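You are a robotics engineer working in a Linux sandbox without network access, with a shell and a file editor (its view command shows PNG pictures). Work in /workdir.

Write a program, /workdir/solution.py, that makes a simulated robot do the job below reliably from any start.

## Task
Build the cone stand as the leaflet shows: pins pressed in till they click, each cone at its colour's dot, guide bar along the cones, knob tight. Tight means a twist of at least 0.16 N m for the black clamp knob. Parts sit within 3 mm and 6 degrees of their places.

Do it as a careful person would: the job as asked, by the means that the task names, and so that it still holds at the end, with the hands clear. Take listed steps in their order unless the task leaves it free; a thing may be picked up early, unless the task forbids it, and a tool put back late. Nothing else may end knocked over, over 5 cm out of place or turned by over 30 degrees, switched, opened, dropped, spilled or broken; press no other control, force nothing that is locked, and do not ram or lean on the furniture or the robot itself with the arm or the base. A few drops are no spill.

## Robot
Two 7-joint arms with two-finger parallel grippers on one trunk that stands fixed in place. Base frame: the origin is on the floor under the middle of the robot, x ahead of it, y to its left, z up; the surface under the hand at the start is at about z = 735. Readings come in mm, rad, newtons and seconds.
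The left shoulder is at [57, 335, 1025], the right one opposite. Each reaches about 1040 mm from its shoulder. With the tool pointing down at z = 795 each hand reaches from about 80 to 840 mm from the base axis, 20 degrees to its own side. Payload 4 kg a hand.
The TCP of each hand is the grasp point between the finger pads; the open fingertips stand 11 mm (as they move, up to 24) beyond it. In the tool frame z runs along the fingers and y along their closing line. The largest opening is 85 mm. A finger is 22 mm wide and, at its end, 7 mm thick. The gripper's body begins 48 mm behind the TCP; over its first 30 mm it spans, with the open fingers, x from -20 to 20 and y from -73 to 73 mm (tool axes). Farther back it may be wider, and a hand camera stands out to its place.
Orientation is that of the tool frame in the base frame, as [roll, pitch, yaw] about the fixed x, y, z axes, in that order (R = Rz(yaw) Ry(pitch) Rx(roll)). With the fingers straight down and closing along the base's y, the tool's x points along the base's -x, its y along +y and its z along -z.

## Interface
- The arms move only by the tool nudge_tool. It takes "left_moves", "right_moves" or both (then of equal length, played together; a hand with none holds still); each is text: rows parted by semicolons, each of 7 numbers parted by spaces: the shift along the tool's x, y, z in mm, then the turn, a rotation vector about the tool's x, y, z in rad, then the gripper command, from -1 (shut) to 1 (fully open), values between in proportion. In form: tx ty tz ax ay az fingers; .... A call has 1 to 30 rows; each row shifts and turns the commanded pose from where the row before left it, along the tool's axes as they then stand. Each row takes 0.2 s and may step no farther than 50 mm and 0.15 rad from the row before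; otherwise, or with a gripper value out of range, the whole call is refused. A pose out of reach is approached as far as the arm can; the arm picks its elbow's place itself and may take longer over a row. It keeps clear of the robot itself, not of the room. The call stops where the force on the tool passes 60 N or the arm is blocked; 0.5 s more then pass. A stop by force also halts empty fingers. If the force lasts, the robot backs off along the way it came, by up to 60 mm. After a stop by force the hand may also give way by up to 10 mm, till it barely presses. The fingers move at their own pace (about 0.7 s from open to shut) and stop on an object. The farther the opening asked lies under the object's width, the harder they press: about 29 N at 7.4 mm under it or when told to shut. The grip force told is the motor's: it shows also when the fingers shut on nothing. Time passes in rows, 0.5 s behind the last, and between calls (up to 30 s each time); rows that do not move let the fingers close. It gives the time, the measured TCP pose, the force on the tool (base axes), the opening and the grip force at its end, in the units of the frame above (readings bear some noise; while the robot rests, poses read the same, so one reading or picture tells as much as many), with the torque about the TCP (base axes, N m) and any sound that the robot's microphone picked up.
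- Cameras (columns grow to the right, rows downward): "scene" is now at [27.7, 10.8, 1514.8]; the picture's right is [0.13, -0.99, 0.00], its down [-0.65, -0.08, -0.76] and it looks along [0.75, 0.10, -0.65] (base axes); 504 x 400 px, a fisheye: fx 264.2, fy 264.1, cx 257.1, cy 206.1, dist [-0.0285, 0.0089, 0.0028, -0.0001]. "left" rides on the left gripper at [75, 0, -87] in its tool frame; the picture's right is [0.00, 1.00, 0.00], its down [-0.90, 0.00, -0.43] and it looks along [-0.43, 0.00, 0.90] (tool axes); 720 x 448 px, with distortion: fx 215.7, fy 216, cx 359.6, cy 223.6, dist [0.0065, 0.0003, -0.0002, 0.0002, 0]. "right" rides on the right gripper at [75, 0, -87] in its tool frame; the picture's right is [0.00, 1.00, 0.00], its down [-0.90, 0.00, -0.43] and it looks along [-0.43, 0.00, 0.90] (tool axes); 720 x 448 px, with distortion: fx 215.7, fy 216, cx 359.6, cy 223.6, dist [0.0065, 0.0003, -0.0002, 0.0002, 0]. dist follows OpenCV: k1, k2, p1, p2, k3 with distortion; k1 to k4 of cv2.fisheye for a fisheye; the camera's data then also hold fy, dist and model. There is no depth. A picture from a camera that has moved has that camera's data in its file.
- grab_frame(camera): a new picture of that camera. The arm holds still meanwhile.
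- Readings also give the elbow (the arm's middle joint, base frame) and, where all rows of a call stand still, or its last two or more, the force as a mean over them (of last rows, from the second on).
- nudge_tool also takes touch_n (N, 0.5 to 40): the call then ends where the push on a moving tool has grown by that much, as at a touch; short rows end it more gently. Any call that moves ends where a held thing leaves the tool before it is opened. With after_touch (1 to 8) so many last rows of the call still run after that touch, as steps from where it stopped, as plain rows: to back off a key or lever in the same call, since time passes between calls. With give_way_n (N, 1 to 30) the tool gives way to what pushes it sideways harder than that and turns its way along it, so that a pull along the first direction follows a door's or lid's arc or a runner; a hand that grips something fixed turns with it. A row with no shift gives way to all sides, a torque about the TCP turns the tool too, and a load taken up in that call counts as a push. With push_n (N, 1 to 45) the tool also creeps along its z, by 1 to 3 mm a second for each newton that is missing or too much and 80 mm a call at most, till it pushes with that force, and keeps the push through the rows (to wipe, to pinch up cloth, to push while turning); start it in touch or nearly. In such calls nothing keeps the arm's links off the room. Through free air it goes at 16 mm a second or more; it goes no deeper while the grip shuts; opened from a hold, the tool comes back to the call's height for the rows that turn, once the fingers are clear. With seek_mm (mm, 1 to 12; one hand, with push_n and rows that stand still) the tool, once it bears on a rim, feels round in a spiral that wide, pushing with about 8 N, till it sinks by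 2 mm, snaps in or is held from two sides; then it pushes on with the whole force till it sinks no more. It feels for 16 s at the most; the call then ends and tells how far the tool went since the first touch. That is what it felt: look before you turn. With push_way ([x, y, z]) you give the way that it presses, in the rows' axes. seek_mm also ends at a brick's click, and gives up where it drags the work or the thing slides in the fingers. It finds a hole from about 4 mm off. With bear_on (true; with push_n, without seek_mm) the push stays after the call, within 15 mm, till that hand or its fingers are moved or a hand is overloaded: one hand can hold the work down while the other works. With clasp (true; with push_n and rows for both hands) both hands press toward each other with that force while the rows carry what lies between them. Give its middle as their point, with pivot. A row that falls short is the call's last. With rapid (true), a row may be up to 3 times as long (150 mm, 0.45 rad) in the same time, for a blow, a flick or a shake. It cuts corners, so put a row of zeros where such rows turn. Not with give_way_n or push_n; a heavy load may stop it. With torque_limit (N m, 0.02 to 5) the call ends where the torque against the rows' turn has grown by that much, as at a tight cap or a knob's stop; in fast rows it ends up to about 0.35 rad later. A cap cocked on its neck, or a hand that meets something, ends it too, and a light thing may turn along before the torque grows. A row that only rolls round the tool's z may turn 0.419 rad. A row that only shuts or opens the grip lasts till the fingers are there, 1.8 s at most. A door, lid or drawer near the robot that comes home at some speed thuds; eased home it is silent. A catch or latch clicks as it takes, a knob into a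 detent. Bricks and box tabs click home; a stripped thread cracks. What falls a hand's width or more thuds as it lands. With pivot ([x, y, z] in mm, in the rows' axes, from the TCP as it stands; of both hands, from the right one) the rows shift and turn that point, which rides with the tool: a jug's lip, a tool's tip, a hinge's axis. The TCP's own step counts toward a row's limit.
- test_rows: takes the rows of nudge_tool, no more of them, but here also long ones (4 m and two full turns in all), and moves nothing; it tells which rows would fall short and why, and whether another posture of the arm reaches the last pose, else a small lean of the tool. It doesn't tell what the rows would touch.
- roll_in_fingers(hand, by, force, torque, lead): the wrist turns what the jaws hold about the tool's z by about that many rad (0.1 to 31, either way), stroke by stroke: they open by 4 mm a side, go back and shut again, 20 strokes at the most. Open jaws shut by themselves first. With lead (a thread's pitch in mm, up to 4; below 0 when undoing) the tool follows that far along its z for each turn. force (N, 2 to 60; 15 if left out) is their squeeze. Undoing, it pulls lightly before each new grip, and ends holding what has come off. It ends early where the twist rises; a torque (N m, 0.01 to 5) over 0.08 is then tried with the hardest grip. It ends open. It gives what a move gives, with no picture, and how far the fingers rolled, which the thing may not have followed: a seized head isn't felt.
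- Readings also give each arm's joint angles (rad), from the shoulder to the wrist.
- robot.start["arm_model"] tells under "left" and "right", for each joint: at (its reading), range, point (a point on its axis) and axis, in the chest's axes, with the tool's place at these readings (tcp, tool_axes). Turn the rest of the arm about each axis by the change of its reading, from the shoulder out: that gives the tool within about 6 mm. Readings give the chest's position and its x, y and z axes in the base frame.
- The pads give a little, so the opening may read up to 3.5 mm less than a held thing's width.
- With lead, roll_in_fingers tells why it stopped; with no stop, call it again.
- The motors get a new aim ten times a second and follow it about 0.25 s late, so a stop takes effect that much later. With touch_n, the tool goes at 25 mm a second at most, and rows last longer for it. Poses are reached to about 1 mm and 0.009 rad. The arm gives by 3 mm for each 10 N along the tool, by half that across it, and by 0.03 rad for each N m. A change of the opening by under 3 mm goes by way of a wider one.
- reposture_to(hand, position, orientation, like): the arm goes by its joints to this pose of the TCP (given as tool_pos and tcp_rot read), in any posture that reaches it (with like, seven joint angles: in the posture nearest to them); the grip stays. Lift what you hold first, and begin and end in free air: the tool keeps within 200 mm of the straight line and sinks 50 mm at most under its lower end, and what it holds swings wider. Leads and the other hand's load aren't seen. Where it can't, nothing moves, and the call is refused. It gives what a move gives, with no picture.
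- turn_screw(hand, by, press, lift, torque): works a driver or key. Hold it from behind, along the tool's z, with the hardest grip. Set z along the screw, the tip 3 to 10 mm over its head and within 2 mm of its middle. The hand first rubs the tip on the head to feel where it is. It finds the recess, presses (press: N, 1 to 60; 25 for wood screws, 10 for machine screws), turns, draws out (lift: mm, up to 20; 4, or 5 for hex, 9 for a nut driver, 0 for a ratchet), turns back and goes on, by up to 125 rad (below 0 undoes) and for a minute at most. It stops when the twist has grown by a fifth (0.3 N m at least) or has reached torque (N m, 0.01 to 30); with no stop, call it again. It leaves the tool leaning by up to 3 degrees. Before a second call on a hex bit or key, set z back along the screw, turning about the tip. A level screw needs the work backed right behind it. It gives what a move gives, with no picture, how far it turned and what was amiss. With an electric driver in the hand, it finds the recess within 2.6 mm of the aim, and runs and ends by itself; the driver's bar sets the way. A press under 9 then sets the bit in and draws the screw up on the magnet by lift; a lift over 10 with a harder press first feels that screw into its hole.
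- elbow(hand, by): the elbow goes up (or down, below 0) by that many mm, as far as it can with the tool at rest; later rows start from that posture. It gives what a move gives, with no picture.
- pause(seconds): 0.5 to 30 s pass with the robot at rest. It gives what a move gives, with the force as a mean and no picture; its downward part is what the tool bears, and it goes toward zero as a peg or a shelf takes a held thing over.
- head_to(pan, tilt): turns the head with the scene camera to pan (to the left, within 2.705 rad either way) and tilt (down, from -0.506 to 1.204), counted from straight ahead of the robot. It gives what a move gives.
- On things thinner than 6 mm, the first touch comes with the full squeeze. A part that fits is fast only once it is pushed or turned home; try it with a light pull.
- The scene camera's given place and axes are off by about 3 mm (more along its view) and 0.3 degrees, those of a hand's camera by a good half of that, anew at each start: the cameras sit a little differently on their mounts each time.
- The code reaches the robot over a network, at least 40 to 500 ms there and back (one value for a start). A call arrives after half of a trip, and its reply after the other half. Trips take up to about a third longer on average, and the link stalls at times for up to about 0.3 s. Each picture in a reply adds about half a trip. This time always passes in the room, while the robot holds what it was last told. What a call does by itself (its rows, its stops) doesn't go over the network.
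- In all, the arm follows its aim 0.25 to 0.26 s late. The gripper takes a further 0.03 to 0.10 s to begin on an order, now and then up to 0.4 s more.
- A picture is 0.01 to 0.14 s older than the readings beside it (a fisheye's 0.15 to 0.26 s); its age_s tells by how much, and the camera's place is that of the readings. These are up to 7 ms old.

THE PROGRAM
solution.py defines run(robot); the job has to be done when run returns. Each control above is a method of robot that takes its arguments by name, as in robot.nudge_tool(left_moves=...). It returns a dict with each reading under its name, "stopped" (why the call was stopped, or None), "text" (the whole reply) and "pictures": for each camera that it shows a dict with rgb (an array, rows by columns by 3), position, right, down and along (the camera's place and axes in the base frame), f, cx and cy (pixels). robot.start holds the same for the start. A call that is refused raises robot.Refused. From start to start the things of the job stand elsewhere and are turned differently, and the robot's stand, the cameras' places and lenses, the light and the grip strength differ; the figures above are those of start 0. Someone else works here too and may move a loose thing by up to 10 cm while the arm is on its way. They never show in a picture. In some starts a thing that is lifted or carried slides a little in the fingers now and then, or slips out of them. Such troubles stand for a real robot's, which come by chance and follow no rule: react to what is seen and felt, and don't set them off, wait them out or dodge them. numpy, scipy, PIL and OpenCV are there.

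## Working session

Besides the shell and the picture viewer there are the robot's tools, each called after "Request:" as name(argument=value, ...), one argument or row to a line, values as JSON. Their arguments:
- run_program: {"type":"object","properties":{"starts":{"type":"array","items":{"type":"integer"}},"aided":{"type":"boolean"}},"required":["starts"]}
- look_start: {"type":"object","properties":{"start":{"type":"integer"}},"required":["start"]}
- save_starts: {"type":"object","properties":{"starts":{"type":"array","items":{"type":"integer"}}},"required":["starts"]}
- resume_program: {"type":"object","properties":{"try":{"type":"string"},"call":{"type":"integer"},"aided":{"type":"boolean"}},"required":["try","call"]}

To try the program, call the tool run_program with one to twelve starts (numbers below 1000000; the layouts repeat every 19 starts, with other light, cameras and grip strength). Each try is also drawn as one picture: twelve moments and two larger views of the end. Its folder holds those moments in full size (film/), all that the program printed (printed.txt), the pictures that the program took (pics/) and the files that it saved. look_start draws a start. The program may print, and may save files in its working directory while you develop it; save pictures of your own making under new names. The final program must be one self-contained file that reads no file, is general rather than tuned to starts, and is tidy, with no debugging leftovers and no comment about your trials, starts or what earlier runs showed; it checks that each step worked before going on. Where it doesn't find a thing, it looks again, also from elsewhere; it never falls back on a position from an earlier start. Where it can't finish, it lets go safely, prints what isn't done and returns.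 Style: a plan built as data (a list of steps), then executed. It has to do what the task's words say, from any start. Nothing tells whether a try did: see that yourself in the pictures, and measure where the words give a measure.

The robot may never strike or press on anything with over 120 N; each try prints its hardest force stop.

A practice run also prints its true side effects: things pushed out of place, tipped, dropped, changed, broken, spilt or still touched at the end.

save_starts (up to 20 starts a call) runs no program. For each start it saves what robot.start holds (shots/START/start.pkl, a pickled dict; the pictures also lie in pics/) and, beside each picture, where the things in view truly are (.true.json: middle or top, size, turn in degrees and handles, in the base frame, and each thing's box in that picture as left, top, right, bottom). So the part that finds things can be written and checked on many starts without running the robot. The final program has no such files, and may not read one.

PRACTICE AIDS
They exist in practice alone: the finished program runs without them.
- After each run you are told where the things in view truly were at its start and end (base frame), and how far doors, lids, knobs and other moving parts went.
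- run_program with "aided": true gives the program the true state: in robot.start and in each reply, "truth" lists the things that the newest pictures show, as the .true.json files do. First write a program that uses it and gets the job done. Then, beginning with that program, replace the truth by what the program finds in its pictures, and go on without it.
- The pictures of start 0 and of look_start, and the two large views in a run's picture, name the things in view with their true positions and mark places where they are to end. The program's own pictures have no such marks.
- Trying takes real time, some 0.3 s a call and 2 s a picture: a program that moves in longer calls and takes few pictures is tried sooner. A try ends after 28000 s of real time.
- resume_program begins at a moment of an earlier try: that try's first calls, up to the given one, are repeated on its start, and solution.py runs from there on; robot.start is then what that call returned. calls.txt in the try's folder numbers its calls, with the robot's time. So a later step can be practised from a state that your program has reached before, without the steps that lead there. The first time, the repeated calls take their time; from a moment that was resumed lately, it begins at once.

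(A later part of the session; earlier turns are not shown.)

View /workdir/tmp/a.png

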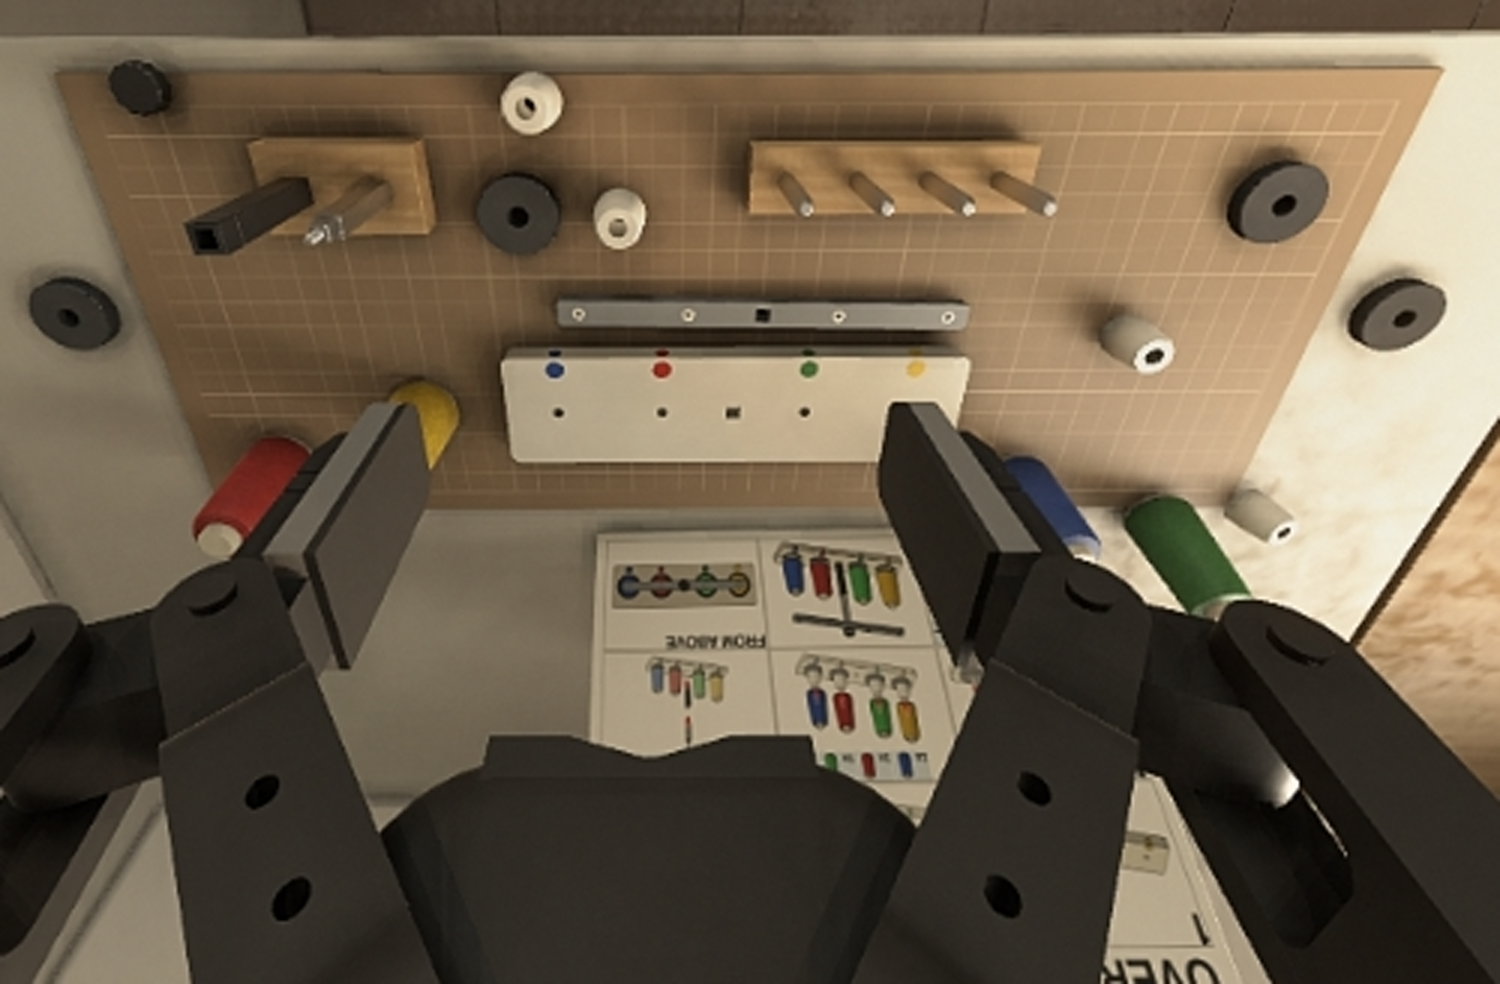

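View /workdir/tmp/b.png

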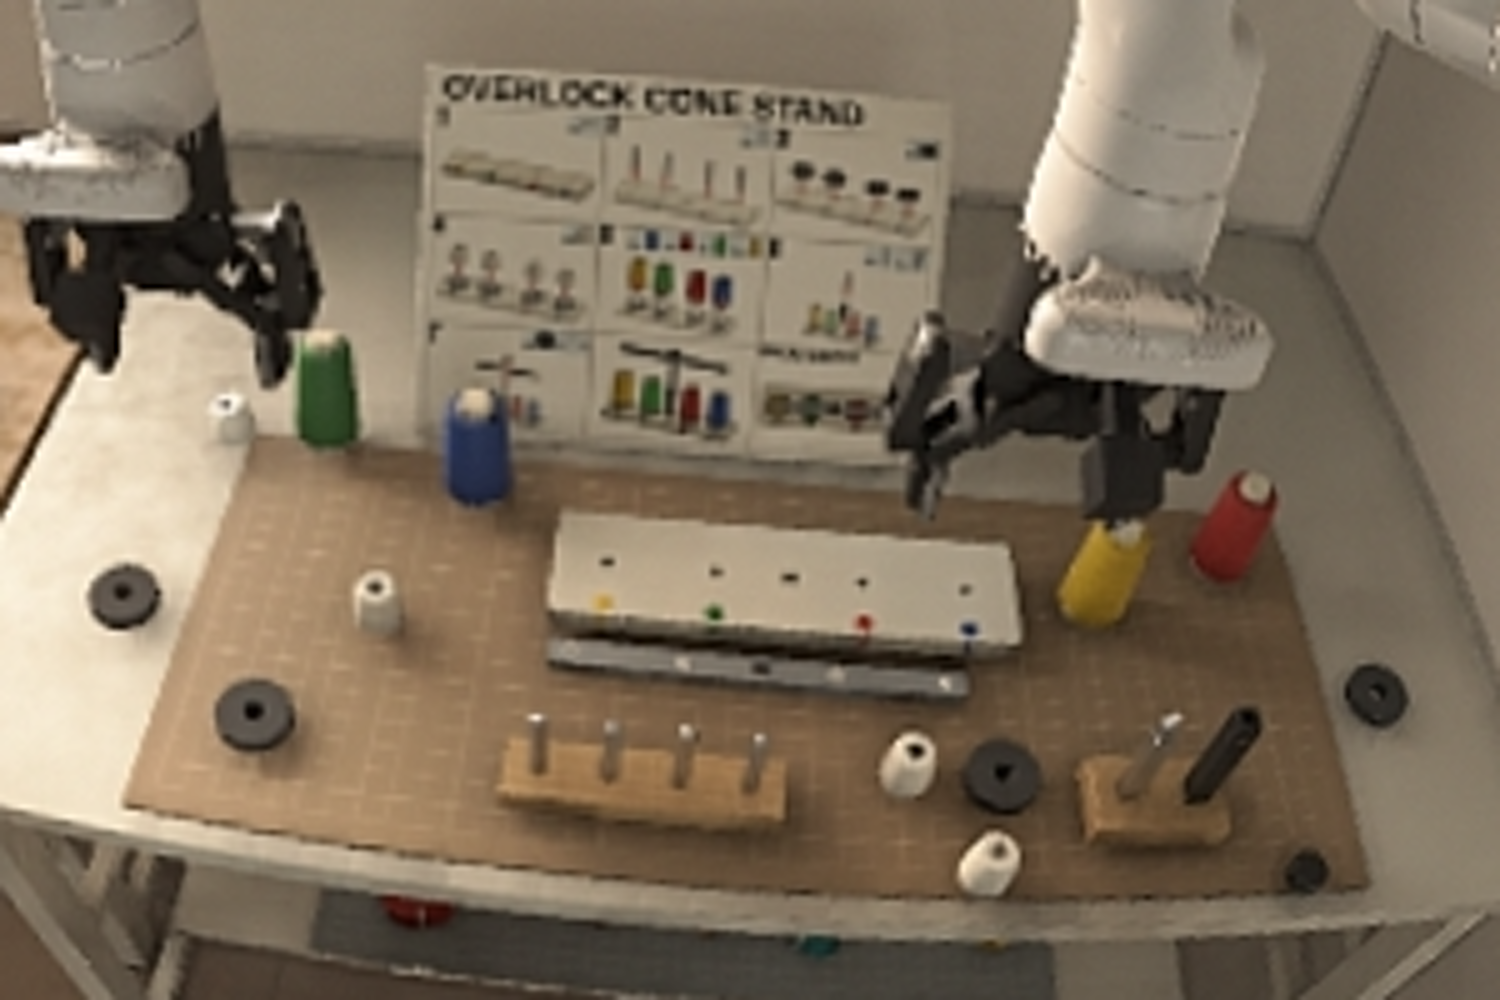

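```bash
cd /workdir; cat > geo.py <<'E'
import numpy as np, cv2, json, pickle
def load(path):
    d=json.load(open(path.replace('.png','.json'))); d['rgb']=cv2.imread(path)[:,:,::-1].copy(); return d
def Rm(p): return np.array([p['right'],p['down'],p['along']],float)
def proj(p,X):
    c=(np.atleast_2d(X)-np.array(p['position']))@Rm(p).T
    x,y=c[:,0]/c[:,2],c[:,1]/c[:,2]; k=p['dist']
    if p['model']=='fisheye':
        r=np.hypot(c[:,0],c[:,1])+1e-9; t=np.arctan2(r,c[:,2]); td=t*(1+k[0]*t**2+k[1]*t**4+k[2]*t**6+k[3]*t**8); x,y=c[:,0]*td/r,c[:,1]*td/r
    else:
        r2=x*x+y*y; s=1+k[0]*r2+k[1]*r2**2+k[4]*r2**3
        x,y=x*s+2*k[2]*x*y+k[3]*(r2+2*x*x),y*s+k[2]*(r2+2*y*y)+2*k[3]*x*y
        x=np.where(c[:,2]>0,x,-99)
    return np.stack([p['f']*x+p['cx'],p['fy']*y+p['cy']],1)
def ray(p,uv):
    K=np.array([[p['f'],0,p['cx']],[0,p['fy'],p['cy']],[0,0,1]]); uv=np.array(uv,float).reshape(-1,1,2)
    n=(cv2.fisheye.undistortPoints if p['model']=='fisheye' else cv2.undistortPoints)(uv,K,np.array(p['dist'],float)).reshape(-1,2)
    d=np.c_[n,np.ones(len(n))]@Rm(p); return d/np.linalg.norm(d,axis=1)[:,None]
def onz(p,uv,z):
    d=ray(p,uv); o=np.array(p['position']); return o+d*((z-o[2])/d[:,2])[:,None]
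def tri(obs):
    A=np.zeros((3,3));b=np.zeros(3)
    for p,uv in obs:
        d=ray(p,uv)[0]; M=np.eye(3)-np.outer(d,d); A+=M; b+=M@np.array(p['position'])
    return np.linalg.solve(A,b)
def ortho(p,z,x0,x1,y0,y1,res):
    xs=np.arange(x1,x0,-res); ys=np.arange(y1,y0,-res); X,Y=np.meshgrid(xs,ys,indexing='ij')
    uv=proj(p,np.c_[X.ravel(),Y.ravel(),np.full(X.size,z)]).astype(np.float32)
    return cv2.remap(p['rgb'],uv[:,0].reshape(X.shape),uv[:,1].reshape(X.shape),cv2.INTER_CUBIC)
E
python3 - <<'E'
from geo import *
s=pickle.load(open('shots/0/start.pkl','rb'))['pictures']
print(tri([(s['scene'],(150+915/5,140+465/5)),(s['right'],(140+597/3,120+535/3))]))
print(onz(s['right'],(140+597/3,120+535/3),735))
print(onz(s['scene'],(150+418/5,140+440/5),735))
ims=[]
for i in range(19):
    s=pickle.load(open(f'shots/{i}/start.pkl','rb'))
    p=s['pictures']
    print(i,s['left_tool_pos'],s['right_tool_pos'],s['head pan, tilt'],[ (p[c]['f'],p[c]['cx'],p[c]['cy']) for c in p], p['right']['dist'][:2])
    o=ortho(p['scene'],745,130,900,-720,720,3.0); cv2.putText(o,str(i),(5,20),0,.7,(255,255,0),2); ims.append(o)
ims.append(ims[0]*0)
cv2.imwrite('tmp/a.png',np.vstack([np.hstack(ims[i:i+4]) for i in range(0,20,4)])[:,:,::-1])
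E
```

```text
[ 882.67100236 -235.17142381  640.90225674]
[[ 788.71193969 -223.38849758  735.        ]]
[[771.19914599 204.87184972 735.        ]]
0 [487.0, 241.2, 1077.2] [427.9, -168.5, 1090.9] [0.127, 0.714] [(264.2, 257.1, 206.1), (215.7, 359.6, 223.6), (215.7, 359.6, 223.6)] [0.0065 0.0003]
1 [515.8, 259.9, 1040.9] [483.0, -249.4, 1050.2] [0.143, 1.201] [(264.2, 257.1, 206.1), (215.7, 359.6, 223.6), (215.7, 359.6, 223.6)] [0.0065 0.0003]
2 [494.5, 300.7, 1084.7] [518.7, -161.1, 1000.2] [-0.051, 0.691] [(264.2, 257.1, 206.1), (215.7, 359.6, 223.6), (215.7, 359.6, 223.6)] [0.0065 0.0003]
3 [427.0, 337.1, 1060.3] [448.1, -103.0, 1054.5] [0.155, 1.028] [(264.2, 257.1, 206.1), (215.7, 359.6, 223.6), (215.7, 359.6, 223.6)] [0.0065 0.0003]
4 [479.9, 255.0, 1025.2] [485.0, -245.3, 1072.7] [0.058, 1.014] [(264.2, 257.1, 206.1), (215.7, 359.6, 223.6), (215.7, 359.6, 223.6)] [0.0065 0.0003]
5 [448.0, 438.6, 1051.2] [376.0, -11.2, 1027.7] [-0.25, 0.881] [(264.2, 257.1, 206.1), (215.7, 359.6, 223.6), (215.7, 359.6, 223.6)] [0.0065 0.0003]
6 [487.0, 461.8, 1072.0] [375.8, -10.1, 1037.9] [0.063, 0.974] [(264.2, 257.1, 206.1), (215.7, 359.6, 223.6), (215.7, 359.6, 223.6)] [0.0065 0.0003]
7 [466.2, 279.5, 1048.7] [531.5, -114.4, 1009.3] [-0.241, 0.846] [(264.2, 257.1, 206.1), (215.7, 359.6, 223.6), (215.7, 359.6, 223.6)] [0.0065 0.0003]
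8 [498.7, 507.8, 1036.9] [375.8, -19.7, 1073.0] [0.229, 0.988] [(264.2, 257.1, 206.1), (215.7, 359.6, 223.6), (215.7, 359.6, 223.6)] [0.0065 0.0003]
9 [471.6, 270.3, 1082.2] [529.4, -123.7, 1002.8] [-0.047, 0.778] [(264.2, 257.1, 206.1), (215.7, 359.6, 223.6), (215.7, 359.6, 223.6)] [0.0065 0.0003]
10 [535.6, 385.1, 1017.4] [531.9, -111.5, 988.3] [0.321, 0.796] [(264.2, 257.1, 206.1), (215.7, 359.6, 223.6), (215.7, 359.6, 223.6)] [0.0065 0.0003]
11 [462.2, 486.3, 1092.0] [376.1, -0.4, 1028.7] [-0.117, 0.831] [(264.2, 257.1, 206.1), (215.7, 359.6, 223.6), (215.7, 359.6, 223.6)] [0.0065 0.0003]
12 [486.7, 242.0, 1070.8] [429.3, -164.6, 1088.7] [0.098, 0.679] [(264.2, 257.1, 206.1), (215.7, 359.6, 223.6), (215.7, 359.6, 223.6)] [0.0065 0.0003]
13 [435.9, 599.9, 1066.5] [370.7, 65.6, 1020.2] [0.258, 1.129] [(264.2, 257.1, 206.1), (215.7, 359.6, 223.6), (215.7, 359.6, 223.6)] [0.0065 0.0003]
14 [407.2, 213.6, 1089.8] [433.3, -153.5, 1059.9] [-0.073, 0.998] [(264.2, 257.1, 206.1), (215.7, 359.6, 223.6), (215.7, 359.6, 223.6)] [0.0065 0.0003]
15 [491.8, 230.8, 1046.4] [439.4, -135.1, 1043.8] [0.215, 1.007] [(264.2, 257.1, 206.1), (215.7, 359.6, 223.6), (215.7, 359.6, 223.6)] [0.0065 0.0003]
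16 [487.3, 240.7, 1017.3] [445.4, -113.7, 1080.3] [-0.19, 0.906] [(264.2, 257.1, 206.1), (215.7, 359.6, 223.6), (215.7, 359.6, 223.6)] [0.0065 0.0003]
17 [508.7, 366.5, 997.0] [451.3, -89.0, 1047.9] [0.086, 0.805] [(264.2, 257.1, 206.1), (215.7, 359.6, 223.6), (215.7, 359.6, 223.6)] [0.0065 0.0003]
18 [420.0, 186.8, 1075.1] [532.9, -107.0, 1009.0] [-0.051, 0.986] [(264.2, 257.1, 206.1), (215.7, 359.6, 223.6), (215.7, 359.6, 223.6)] [0.0065 0.0003]
```

View /workdir/tmp/a.png

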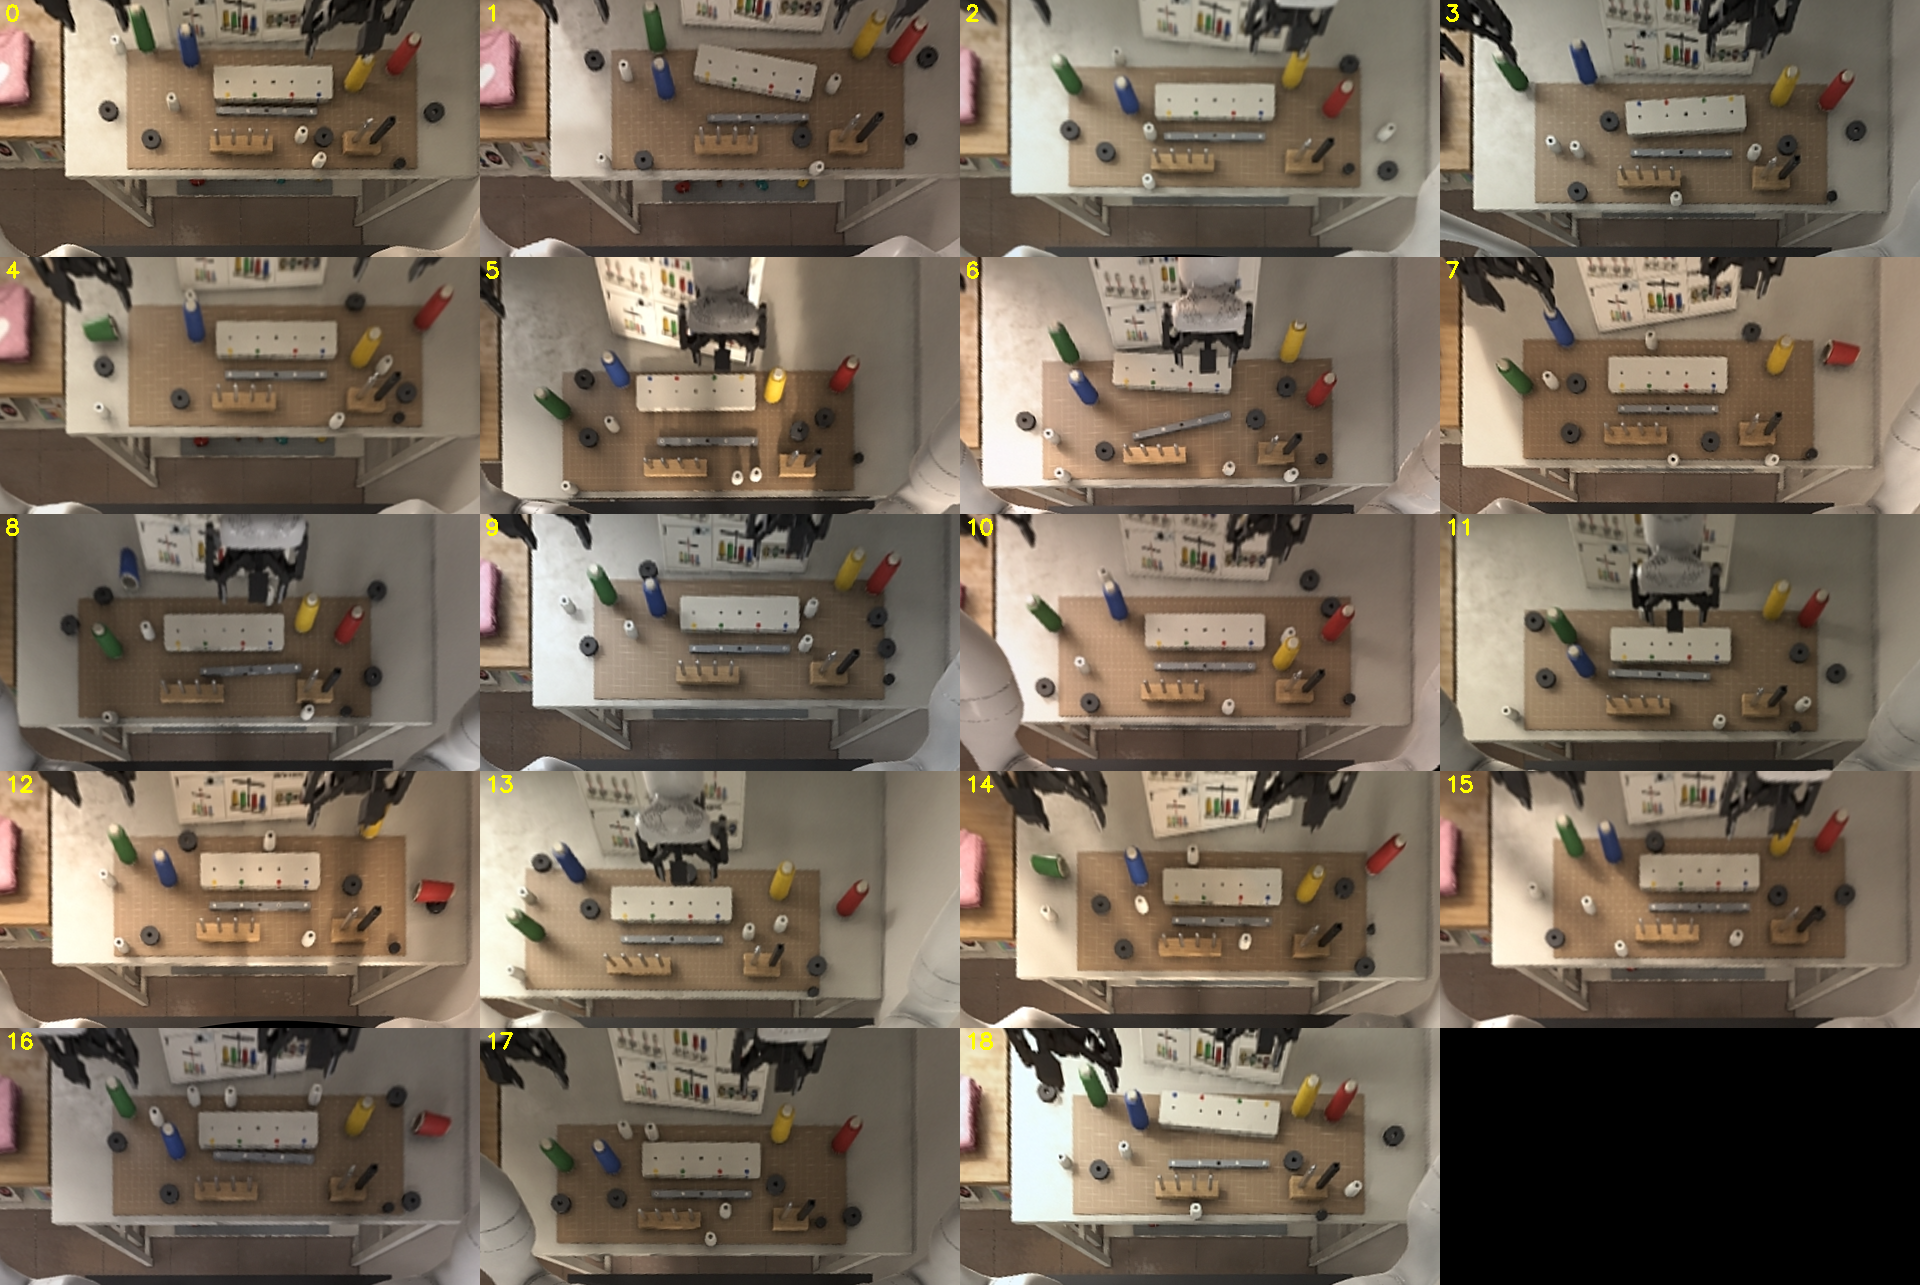

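```bash
cd /workdir; cat > xlib.py <<'E'
import numpy as np, cv2, time, pickle
from scipy.spatial.transform import Rotation as Rot
def down(yaw=0.0,pitch=0.0):
    return Rot.from_euler('z',yaw).as_matrix()@Rot.from_euler('y',-pitch).as_matrix()@np.diag([-1.,1,-1])
class Arm:
    def __init__(s,robot,side):
        s.r=robot; s.side=side; s.last=robot.start; s.g=s.last[side+'_width']/42.5-1; s.g=min(1,s.g)
        if s.last[side+'_grasp_force']>3: s.g=-1
    @property
    def p(s): return np.array(s.last[s.side+'_tool_pos'])
    @property
    def R(s): return Rot.from_euler('xyz',s.last[s.side+'_tcp_rot']).as_matrix()
    def rows(s,rows,**k):
        t='; '.join(' '.join(f'{v:.4f}' for v in r) for r in rows)
        s.last=s.r.nudge_tool(**{s.side+'_moves':t},**k); return s.last
    def go(s,p,R=None,step=40,**k):
        p=np.array(p,float); p0,R0=s.p,s.R
        if R is None: R=R0
        rv=Rot.from_matrix(R0.T@R).as_rotvec()
        n=int(max(1,np.ceil(np.linalg.norm(p-p0)/step),np.ceil(np.linalg.norm(rv)/.14)))
        rows=[]
        for i in range(n):
            Ri=R0@Rot.from_rotvec(rv*i/n).as_matrix()
            rows.append([*(Ri.T@(p-p0)/n),*(rv/n),s.g])
        for i in range(0,n,30): s.rows(rows[i:i+30],**k)
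        s.show('go',p); return s.last
    def grip(s,w):
        s.g=w/42.5-1; s.rows([[0]*6+[s.g]]*2); s.show('grip')
    def show(s,tag,p=None):
        L=s.last;d=s.side
        print(tag,L['clock'],L[d+'_tool_pos'],'' if p is None else np.round(s.p-p,1),L[d+'_tcp_rot'],'F',L[d+'_force'],'T',L[d+'_wrist_torque'],'w',L[d+'_width'],L[d+'_grasp_force'],L['stopped'],{k:v for k,v in L.items() if 'sound' in k or 'heard' in k})
    def pic(s):
        return s.r.grab_frame(camera=s.side)
E
cat xlib.py > solution.py; cat >> solution.py <<'E'
def run(robot):
    a=Arm(robot,'right'); b=Arm(robot,'left')
    print([k for k in dir(robot) if not k.startswith('_')])
    r=a.go([660,-110,960],down(0,0.75)); print(r['text']); print(r.keys(), r['pictures'].keys())
    r=a.pic(); print(r['text']); print(r.keys()); print(r.get('truth'))
    a.go([730,-150,960],down(0,0.8)); a.pic()
    a.go([730,-20,960],down(0,0.8)); a.pic()
    b.go([450,450,1080])
    a.go([730,100,960],down(0,0.8)); a.pic()
    a.go([710,40,880],down(0,0.6)); a.pic()
    a.go([715,-130,850],down(0,0.7)); a.pic()
    a.go([640,-110,900],down(0,0)); a.pic()
    a.go([660,-110,800],down(0,0)); a.pic()
    a.go([580,-90,800],down(0,0)); a.pic()
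    a.go([580,-90,900],down(0,0))
    a.go([490,0,860],down(0,0)); a.pic()
    a.go([490,-230,900],down(0,0));a.go([500,-230,810],down(0,0)); a.pic()
    a.go([490,-230,920],down(0,0))
    a.go([480,-375,895],down(0,0)); a.pic()
    a.go([420,-500,920],down(0,0));a.go([420,-500,810],down(0,0)); a.pic()
    a.go([420,-500,950],down(0,0))
    a.go([660,-354,880],down(0,0)); a.pic()
    print(robot.test_rows(right_moves='0 0 0 0 0 3 1; 0 0 0 0 0 1 1; 500 0 0 0 0 0 1'))
    r=robot.head_to(pan=-1.0,tilt=0.5); print(r['pictures'].keys()); robot.grab_frame(camera='scene')
    r=robot.head_to(pan=1.0,tilt=0.5); robot.grab_frame(camera='scene')
E
```

```text
(no output)
```

Request:
run_program(
  starts=[0],
  aided=true,
)

```text
start 0: the program ran to its end; ended at 47 s after 39 calls; force stops 0; side effects: none; picture: runs/003_start0/film.png
truly, at the start (base frame, mm): cone stand base middle [640.0, -110.0, 751.0], turned -90.0 degrees; grey felt pad middle [480.0, 254.0, 747.0], turned -54.0 degrees; white cone insert middle [487.0, -194.0, 758.0], turned 6.0 degrees; yellow overlock cone middle [648.0, -354.0, 789.0], turned 112.0 degrees; grey felt pad middle [568.0, 384.0, 741.0], turned -3.0 degrees; white cone insert middle [412.0, -247.0, 758.0], turned -132.0 degrees; green overlock cone middle [769.0, 266.0, 787.0], turned 123.0 degrees; grey felt pad middle [486.0, -263.0, 747.0], turned -153.0 degrees; white cone insert middle [584.0, 186.0, 758.0], turned -156.0 degrees; red overlock cone middle [698.0, -479.0, 789.0], turned -37.0 degrees; grey felt pad middle [564.0, -602.0, 741.0], turned 140.0 degrees; white cone insert middle [754.0, 347.0, 755.0], turned 31.0 degrees; blue overlock cone middle [721.0, 134.0, 789.0], turned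 80.0 degrees; black lower mast middle [465.0, -402.0, 804.0], turned -90.0 degrees; silver upper mast middle [465.0, -348.0, 806.0], turned -90.0 degrees; thread guide bar middle [561.0, -91.0, 747.0], turned -91.0 degrees
truly, at the end (base frame, mm): cone stand base middle [640.0, -110.0, 751.0], turned -90.0 degrees; grey felt pad middle [480.0, 254.0, 747.0], turned -54.0 degrees; white cone insert middle [487.0, -194.0, 758.0], turned 6.0 degrees; yellow overlock cone middle [648.0, -354.0, 789.0], turned 112.0 degrees; grey felt pad middle [568.0, 384.0, 741.0], turned -3.0 degrees; white cone insert middle [412.0, -247.0, 758.0], turned -132.0 degrees; green overlock cone middle [769.0, 266.0, 787.0], turned 123.0 degrees; grey felt pad middle [486.0, -263.0, 747.0], turned -153.0 degrees; white cone insert middle [584.0, 186.0, 758.0], turned -156.0 degrees; red overlock cone middle [698.0, -479.0, 789.0], turned -37.0 degrees; grey felt pad middle [564.0, -602.0, 741.0], turned 140.0 degrees; white cone insert middle [754.0, 347.0, 755.0], turned 31.0 degrees; blue overlock cone middle [721.0, 134.0, 789.0], turned 80.0 degrees; silver upper mast middle [465.0, -348.0, 806.0], turned -90.0 degrees; thread guide bar middle [561.0, -91.0, 747.0], turned -91.0 degrees; cone pin middle [460.0, 54.0, 786.0], turned -90.0 degrees
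 (1 is at the shoulder); short by 345.0 mm and 0.0 rad; no clear posture reaches the last pose from here)', 'truth': [{'name': 'cone stand base', 'centre': [640.0, -110.0, 751.0], 'size': [350.0, 96.0, 20.0], 'yaw': -90.0, 'tilt': 0, 'foot_top_z': [741.0, 761.0]}, {'name': 'grey felt pad', 'centre': [480.0, 254.0, 747.0], 'size': [56.0, 56.0, 12.0], 'yaw': -54.0, 'tilt': 0, 'foot_top_z': [741.0, 753.0]}, {'name': 'white cone insert', 'centre': [487.0, -194.0, 758.0], 'size': [35.0, 35.0, 34.0], 'yaw': 6.0, 'tilt': 0, 'foot_top_z': [741.0, 775.0]}, {'name': 'yellow overlock cone', 'centre': [648.0, -354.0, 789.0], 'size': [55.0, 55.0, 96.0], 'yaw': 112.0, 'tilt': 0, 'foot_top_z': [741.0, 837.0]}, {'name': 'grey felt pad', 'centre': [568.0, 384.0, 741.0], 'size': [56.0, 56.0, 12.0], 'yaw': -3.0, 'tilt': 0, 'foot_top_z': [735.0, 747.0]}, {'name': 'white cone insert', 'centre': [412.0, -247.0, 758.0], 'size': [35.0, 35.0, 34.0], 'yaw': -132.0, 'tilt': 0, 'foot_top_z': [741.0, 775.0]}, {'name': 'green overlock cone', 'centre': [769.0, 266.0, 787.0], 'size': [55.0, 55.0, 96.0], 'yaw': 123.0, 'tilt': 12, 'foot_top_z': [732.0, 842.0]}, {'name': 'grey felt pad', 'centre': [486.0, -263.0, 747.0], 'size': [56.0, 56.0, 12.0], 'yaw': -153.0, 'tilt': 0, 'foot_top_z': [741.0, 753.0]}, {'name': 'white cone insert', 'centre': [584.0, 186.0, 758.0], 'size': [35.0, 35.0, 34.0], 'yaw': -156.0, 'tilt': 0, 'foot_top_z': [741.0, 775.0]}, {'name': 'red overlock cone', 'centre': [698.0, -479.0, 789.0], 'size': [55.0, 55.0, 96.0], 'yaw': -37.0, 'tilt': 0, 'foot_top_z': [741.0, 837.0]}, {'name': 'grey felt pad', 'centre': [564.0, -602.0, 741.0], 'size': [56.0, 56.0, 12.0], 'yaw': 140.0, 'tilt': 0, 'foot_top_z': [735.0, 747.0]}, {'name': 'white cone insert', 'centre': [754.0, 347.0, 755.0], 'size':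 [35.0, 35.0, 34.0], 'yaw': 31.0, 'tilt': 11, 'foot_top_z': [734.0, 776.0]}, {'name': 'blue overlock cone', 'centre': [721.0, 134.0, 789.0], 'size': [55.0, 55.0, 96.0], 'yaw': 80.0, 'tilt': 0, 'foot_top_z': [741.0, 837.0]}, {'name': 'black lower mast', 'centre': [465.0, -402.0, 804.0], 'size': [18.0, 18.0, 108.0], 'yaw': -90.0, 'tilt': 0, 'foot_top_z': [750.0, 858.0]}, {'name': 'silver upper mast', 'centre': [465.0, -348.0, 806.0], 'size': [14.0, 14.0, 112.0], 'yaw': -90.0, 'tilt': 0, 'foot_top_z': [750.0, 862.0]}, {'name': 'thread guide bar', 'centre': [561.0, -91.0, 747.0], 'size': [300.0, 20.0, 12.0], 'yaw': -91.0, 'tilt': 0, 'foot_top_z': [741.0, 753.0]}], 'pictures': {}}
dict_keys([])
```

```bash
cd /workdir/runs/003_start0; ls . pics film; cut -c1-420 printed.txt | grep -v "^left_"; cat calls.txt | cut -c1-100 | head -8; python3 - <<'E'
import cv2,numpy as np,glob
f=sorted(glob.glob('pics/*right.png'))
f=[x for x in f if '000_' not in x]
ims=[cv2.resize(cv2.rotate(cv2.imread(x),cv2.ROTATE_180),None,fx=1.35,fy=1.35,interpolation=cv2.INTER_CUBIC) for x in f]
cv2.imwrite('../../tmp/a.png',np.vstack([np.hstack(ims[i:i+2]) for i in (0,2,4)]))
E
```

```text
.:
calls.txt
film
film.png
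pics
printed.txt
solution.py

film:
00_0s.png
01_5s.png
02_12s.png
03_19s.png
04_25s.png
05_31s.png
06_31s.png
07_37s.png
08_44s.png
09_44s.png
10_47s.png
11_47s.png

pics:
000_left.json
000_left.png
000_right.json
000_right.png
000_scene.json
000_scene.png
002_right.json
002_right.png
004_right.json
004_right.png
007_right.json
007_right.png
010_right.json
010_right.png
013_right.json
013_right.png
015_right.json
015_right.png
017_right.json
017_right.png
020_right.json
020_right.png
022_right.json
022_right.png
026_right.json
026_right.png
029_right.json
029_right.png
033_right.json
033_right.png
037_right.json
037_right.png
040_right.json
040_right.png
044_scene.json
044_scene.png
046_scene.json
046_scene.png
['Refused', 'start']
go 2.2 [660.0, -112.4, 956.8] [ 0.  -2.4 -3.2] [3.142, 0.744, 3.14] F [0.1, -0.2, 0.7] T [0.04, 0.01, 0.03] w 85.2 0.1 None {}
clock: 2.2
right_tool_pos: [660.0, -112.4, 956.8]
right_tcp_rot: [3.142, 0.744, 3.14]
right_force: [0.1, -0.2, 0.7]
right_wrist_torque: [0.04, 0.01, 0.03]
right_width: 85.2
right_grasp_force: 0.1
right_joint angles: [0.393, 0.531, -0.168, 1.756, 1.204, 0.454, 1.616]
right_elbow: [260.2, -254.4, 1387.8]
right joints allow a turn about the tool's z of: [6.283, -1.571]
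chest position: [0.0, -0.1, 1024.9]
chest axes: [[1.0, 0.0, 0.0], [0.0, 1.0, 0.0], [0.0, 0.0, 1.0]]
head pan, tilt: [0.127, 0.714]
dict_keys(['stopped', 'text', 'clock', 'left_tool_pos', 'left_tcp_rot', 'left_force', 'left_wrist_torque', 'left_width', 'left_grasp_force', 'left_joint angles', 'left_elbow', 'right_tool_pos', 'right_tcp_rot', 'right_force', 'right_wrist_torque', 'right_width', 'right_grasp_force', 'right_joint angles', 'right_elbow', "right joints allow a turn about the tool's z of", 'chest position', 'chest axes', 'head pan, tilt'
taken
dict_keys(['stopped', 'text', 'taken', 'truth', 'pictures'])
[{'name': 'cone stand base', 'centre': [640.0, -110.0, 751.0], 'size': [350.0, 96.0, 20.0], 'yaw': -90.0, 'tilt': 0, 'foot_top_z': [741.0, 761.0]}, {'name': 'grey felt pad', 'centre': [480.0, 254.0, 747.0], 'size': [56.0, 56.0, 12.0], 'yaw': -54.0, 'tilt': 0, 'foot_top_z': [741.0, 753.0]}, {'name': 'white cone insert', 'centre': [487.0, -194.0, 758.0], 'size': [35.0, 35.0, 34.0], 'yaw': 6.0, 'tilt': 0, 'foot_top_z': 
go 3.6 [730.1, -147.5, 962.8] [0.1 2.5 2.8] [-3.142, 0.805, -3.134] F [-0.4, 1.2, -0.6] T [-0.1, 0.02, -0.13] w 85.2 0.0 None {}
go 5.4 [730.6, -18.8, 961.2] [0.6 1.2 1.2] [-3.138, 0.805, 3.138] F [0.4, -0.7, 0.1] T [-0.01, 0.04, -0.01] w 85.2 0.0 None {}
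go 7.6 [451.4, 447.2, 1079.5] [ 1.4 -2.8 -0.5] [-3.138, 0.002, -3.141] F [0.0, -0.7, -0.6] T [0.02, 0.0, -0.05] w 85.0 0.0 None {}
go 9.6 [730.5, 100.7, 961.5] [0.5 0.7 1.5] [3.14, 0.799, 3.138] F [-0.6, 0.4, 0.0] T [0.02, -0.02, -0.01] w 85.2 0.1 None {}
go 12.0 [711.5, 39.2, 876.7] [ 1.5 -0.8 -3.3] [3.138, 0.602, -3.138] F [0.2, -0.1, 0.7] T [0.02, 0.03, 0.02] w 85.2 0.1 None {}
go 14.0 [714.7, -128.6, 852.1] [-0.3  1.4  2.1] [3.14, 0.696, -3.14] F [0.2, 0.3, -0.7] T [0.01, -0.07, 0.01] w 85.2 0.0 None {}
go 16.4 [638.5, -110.6, 901.0] [-1.5 -0.6  1. ] [-3.138, 0.0, -3.14] F [-0.9, 0.1, -1.1] T [-0.01, -0.03, 0.0] w 85.2 0.0 None {}
go 18.7 [660.2, -111.1, 801.3] [ 0.2 -1.1  1.3] [-3.14, 0.0, 3.135] F [-0.4, -0.3, 0.3] T [-0.03, -0.02, -0.01] w 85.2 0.1 None {}
go 20.5 [580.7, -91.2, 799.1] [ 0.7 -1.2 -0.9] [3.136, 0.002, -3.14] F [0.8, -0.3, -0.2] T [0.0, 0.02, -0.03] w 85.2 0.0 None {}
go 22.8 [578.1, -90.3, 898.9] [-1.9 -0.3 -1.1] [-3.14, -0.003, -3.138] F [-0.8, 0.2, -0.2] T [-0.01, 0.0, 0.0] w 85.2 0.0 None {}
go 25.0 [491.3, 2.4, 857.2] [ 1.3  2.4 -2.8] [-3.138, -0.004, 3.135] F [0.0, 0.4, 0.3] T [0.0, -0.03, 0.0] w 85.2 0.0 None {}
go 27.2 [489.8, -230.3, 904.3] [-0.2 -0.3  4.3] [3.137, 0.007, 3.142] F [-1.1, 1.0, -0.6] T [0.0, -0.01, 0.02] w 85.2 0.2 None {}
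go 28.5 [502.2, -231.9, 806.8] [ 2.2 -1.9 -3.2] [3.142, -0.002, 3.14] F [0.4, 0.3, 0.4] T [-0.01, 0.0, 0.0] w 85.2 0.0 None {}
go 30.8 [488.0, -231.7, 918.7] [-2.  -1.7 -1.3] [-3.142, -0.002, -3.14] F [0.0, 0.2, -0.4] T [-0.01, -0.03, -0.02] w 85.2 0.0 None {}
go 33.1 [481.9, -369.2, 895.4] [1.9 5.8 0.4] [-3.14, -0.002, -3.14] F [-0.6, 0.0, 0.2] T [-0.02, 0.03, -0.03] w 85.2 0.0 None {}
go 34.9 [418.1, -501.3, 920.4] [-1.9 -1.3  0.4] [3.14, 0.004, -3.138] F [-0.4, 0.5, 0.0] T [-0.03, 0.0, -0.01] w 85.2 0.1 None {}
go 36.9 [419.7, -500.0, 810.6] [-0.3  0.   0.6] [-3.14, 0.0, 3.135] F [0.1, -0.2, -0.4] T [-0.02, 0.01, 0.0] w 85.2 0.0 None {}
go 38.9 [418.8, -502.2, 950.1] [-1.2 -2.2  0.1] [3.14, 0.0, -3.136] F [0.5, 0.3, 0.1] T [-0.04, -0.02, -0.04] w 85.2 0.1 None {}
go 41.4 [660.4, -352.2, 879.6] [ 0.4  1.8 -0.4] [-3.137, -0.005, 3.136] F [0.2, -0.7, 0.2] T [0.0, 0.01, 0.0] w 85.2 0.1 None {}
{'stopped': None, 'text': 'right hand would fall short: row 3 (row 3: joint 4 at its end (1 is at the shoulder); short by 345.0 mm and 0.0 rad; no clear posture reaches the last pose from here)', 'right hand would fall short': 'row 3 (row 3: joint 4 at its end (1 is at the shoulder); short by 345.0 mm and 0.0 rad; no clear posture reaches the last pose from here)', 'truth': [{'name': 'cone stand base', 'centre': [640
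dict_keys([])
1 2.2 s nudge_tool
2 2.4 s grab_frame
3 3.6 s nudge_tool
4 3.8 s grab_frame
5 5.4 s nudge_tool
6 5.6 s grab_frame
7 7.6 s nudge_tool
8 9.6 s nudge_tool
```

View /workdir/tmp/a.png

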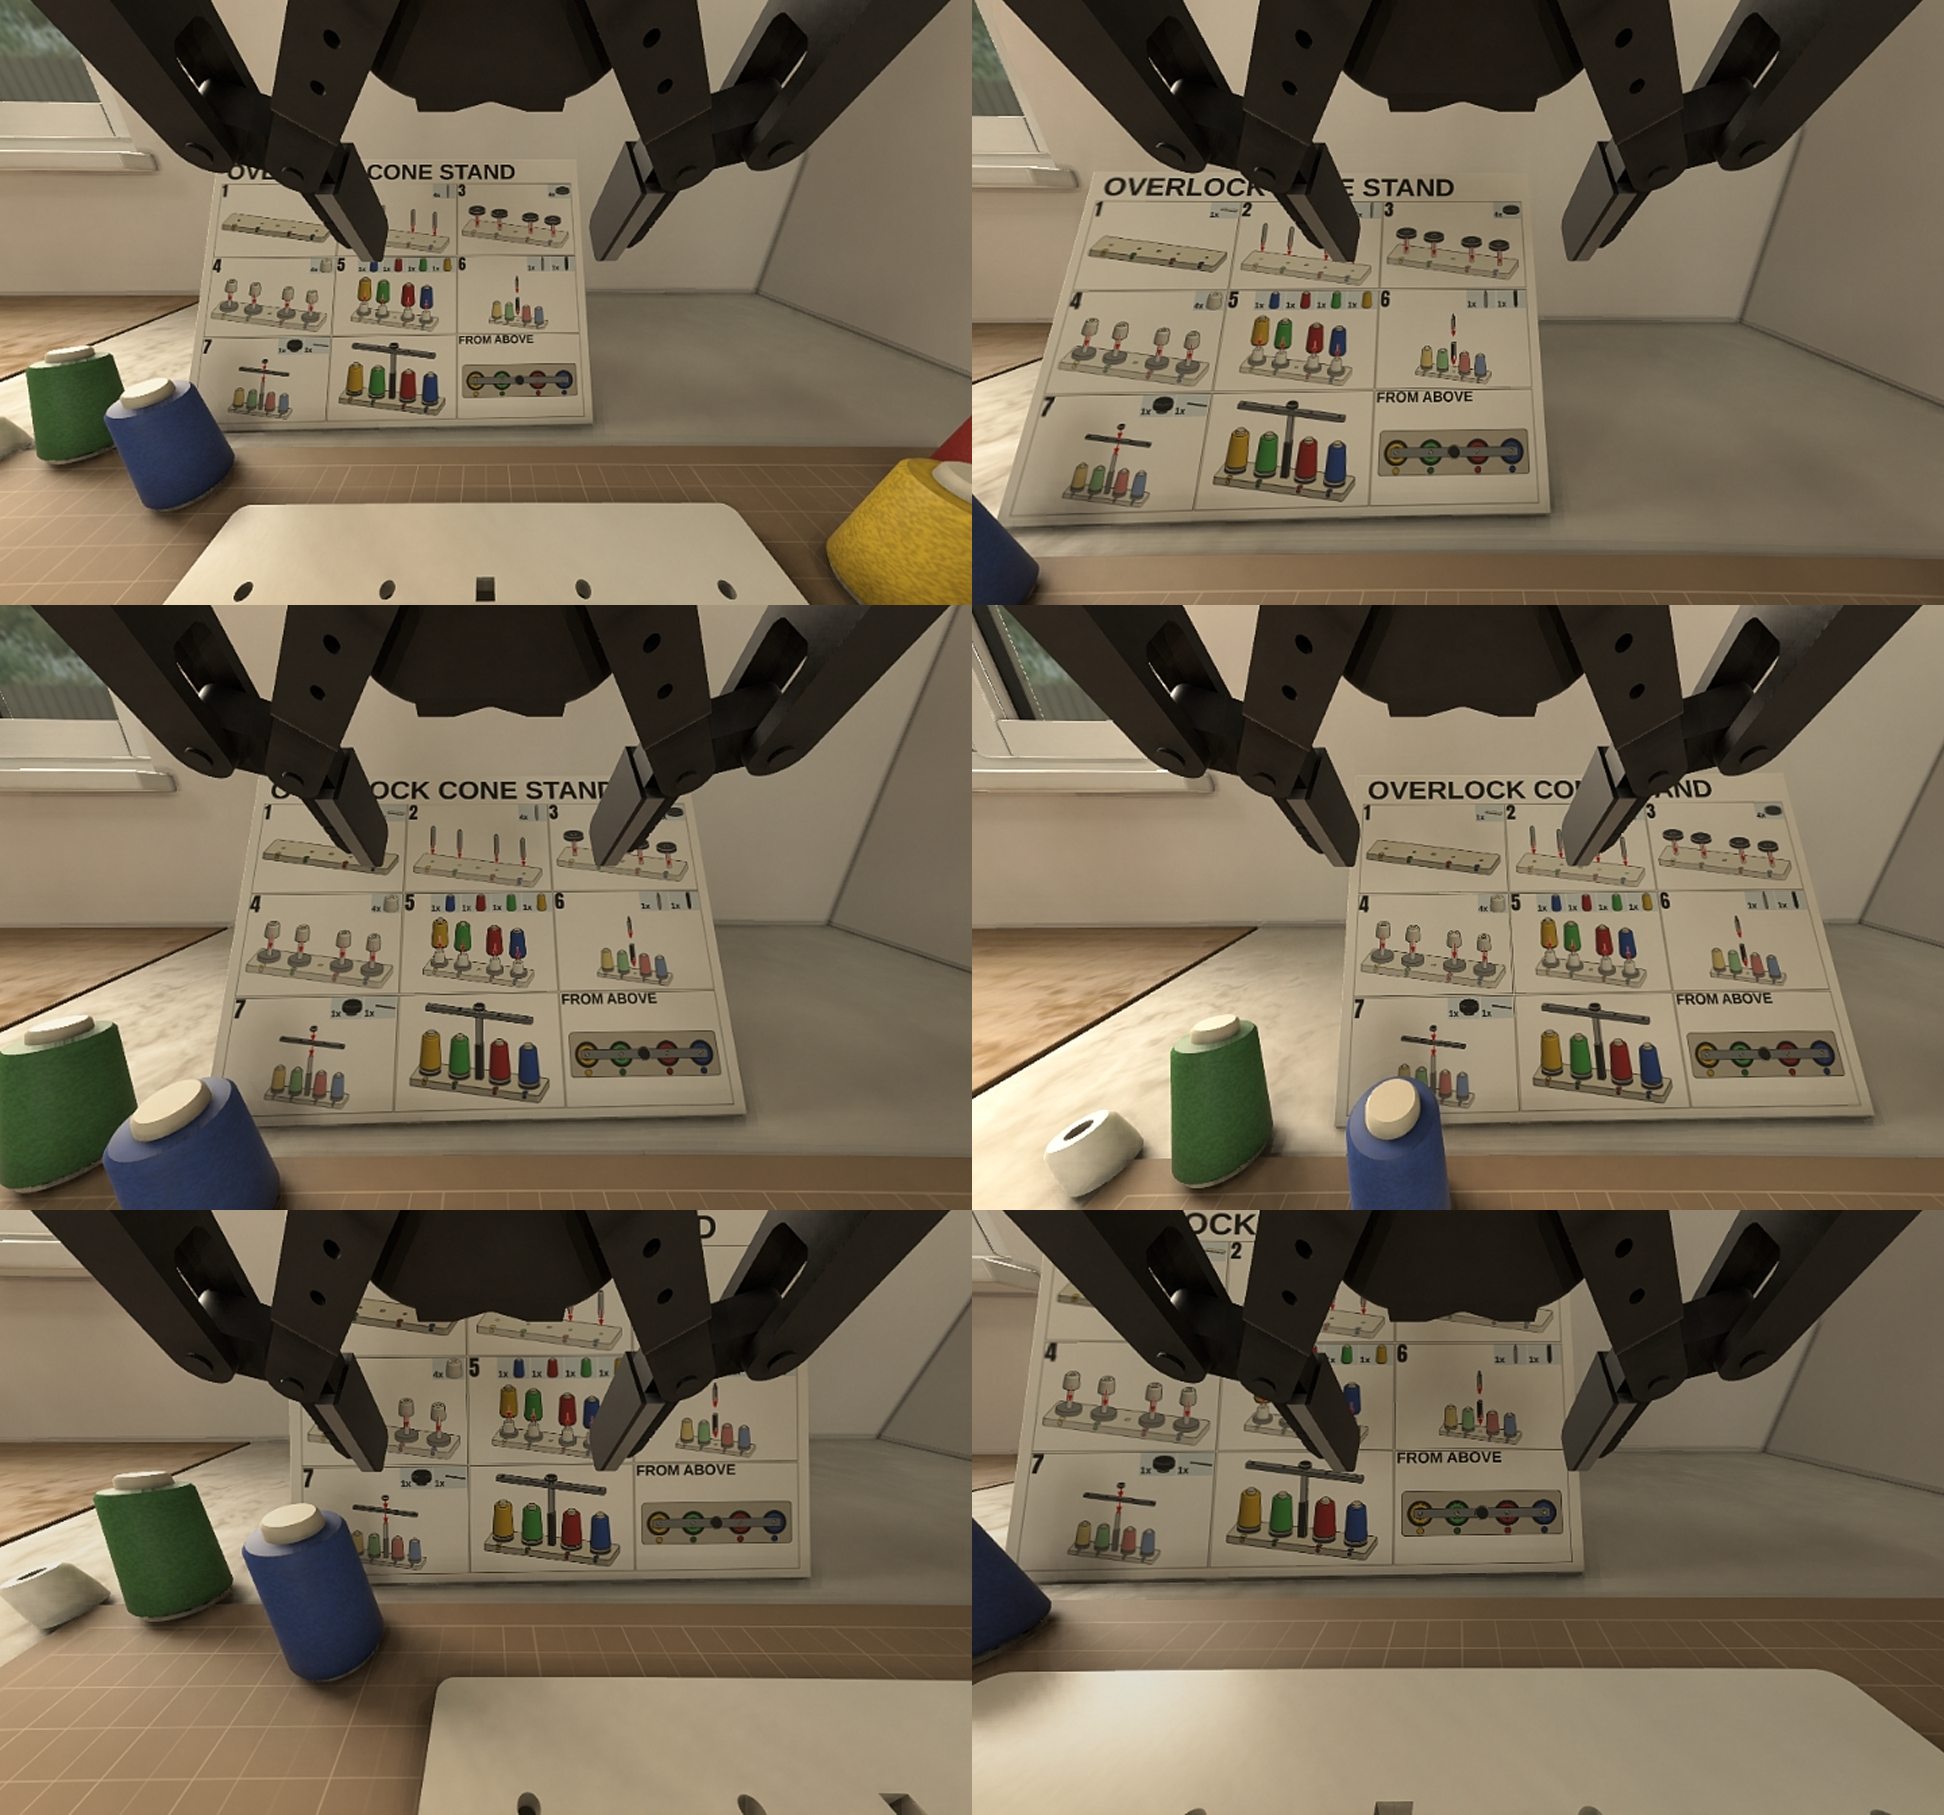

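```bash
cd /workdir; cat > mont.py <<'E'
import sys,cv2,numpy as np
# mont.py out cols scale x0 y0 x1 y1 files...
out,cols,s=sys.argv[1],int(sys.argv[2]),float(sys.argv[3]); x0,y0,x1,y1=map(int,sys.argv[4:8])
ims=[]
for f in sys.argv[8:]:
    im=cv2.resize(cv2.imread(f)[y0:y1,x0:x1],None,fx=s,fy=s,interpolation=cv2.INTER_CUBIC if s>1 else cv2.INTER_AREA)
    cv2.putText(im,f.split('/')[-1][:-4],(3,14),0,.5,(0,255,255),1); ims.append(im)
h=max(i.shape[0] for i in ims); w=max(i.shape[1] for i in ims)
ims=[cv2.copyMakeBorder(i,0,h-i.shape[0],0,w-i.shape[1],0) for i in ims]
while len(ims)%cols: ims.append(ims[0]*0)
cv2.imwrite(out,np.vstack([np.hstack(ims[i:i+cols]) for i in range(0,len(ims),cols)]))
E
P=runs/003_start0/pics; python3 mont.py tmp/a.png 2 1.6 60 0 660 300 $P/0{17,20,22,26,29,33,37,40}_right.png;  python3 mont.py tmp/b.png 3 1 0 0 800 600 $P/04{4,6}_scene.png runs/003_start0/film/11_47s.png
```

```text
(no output)
```

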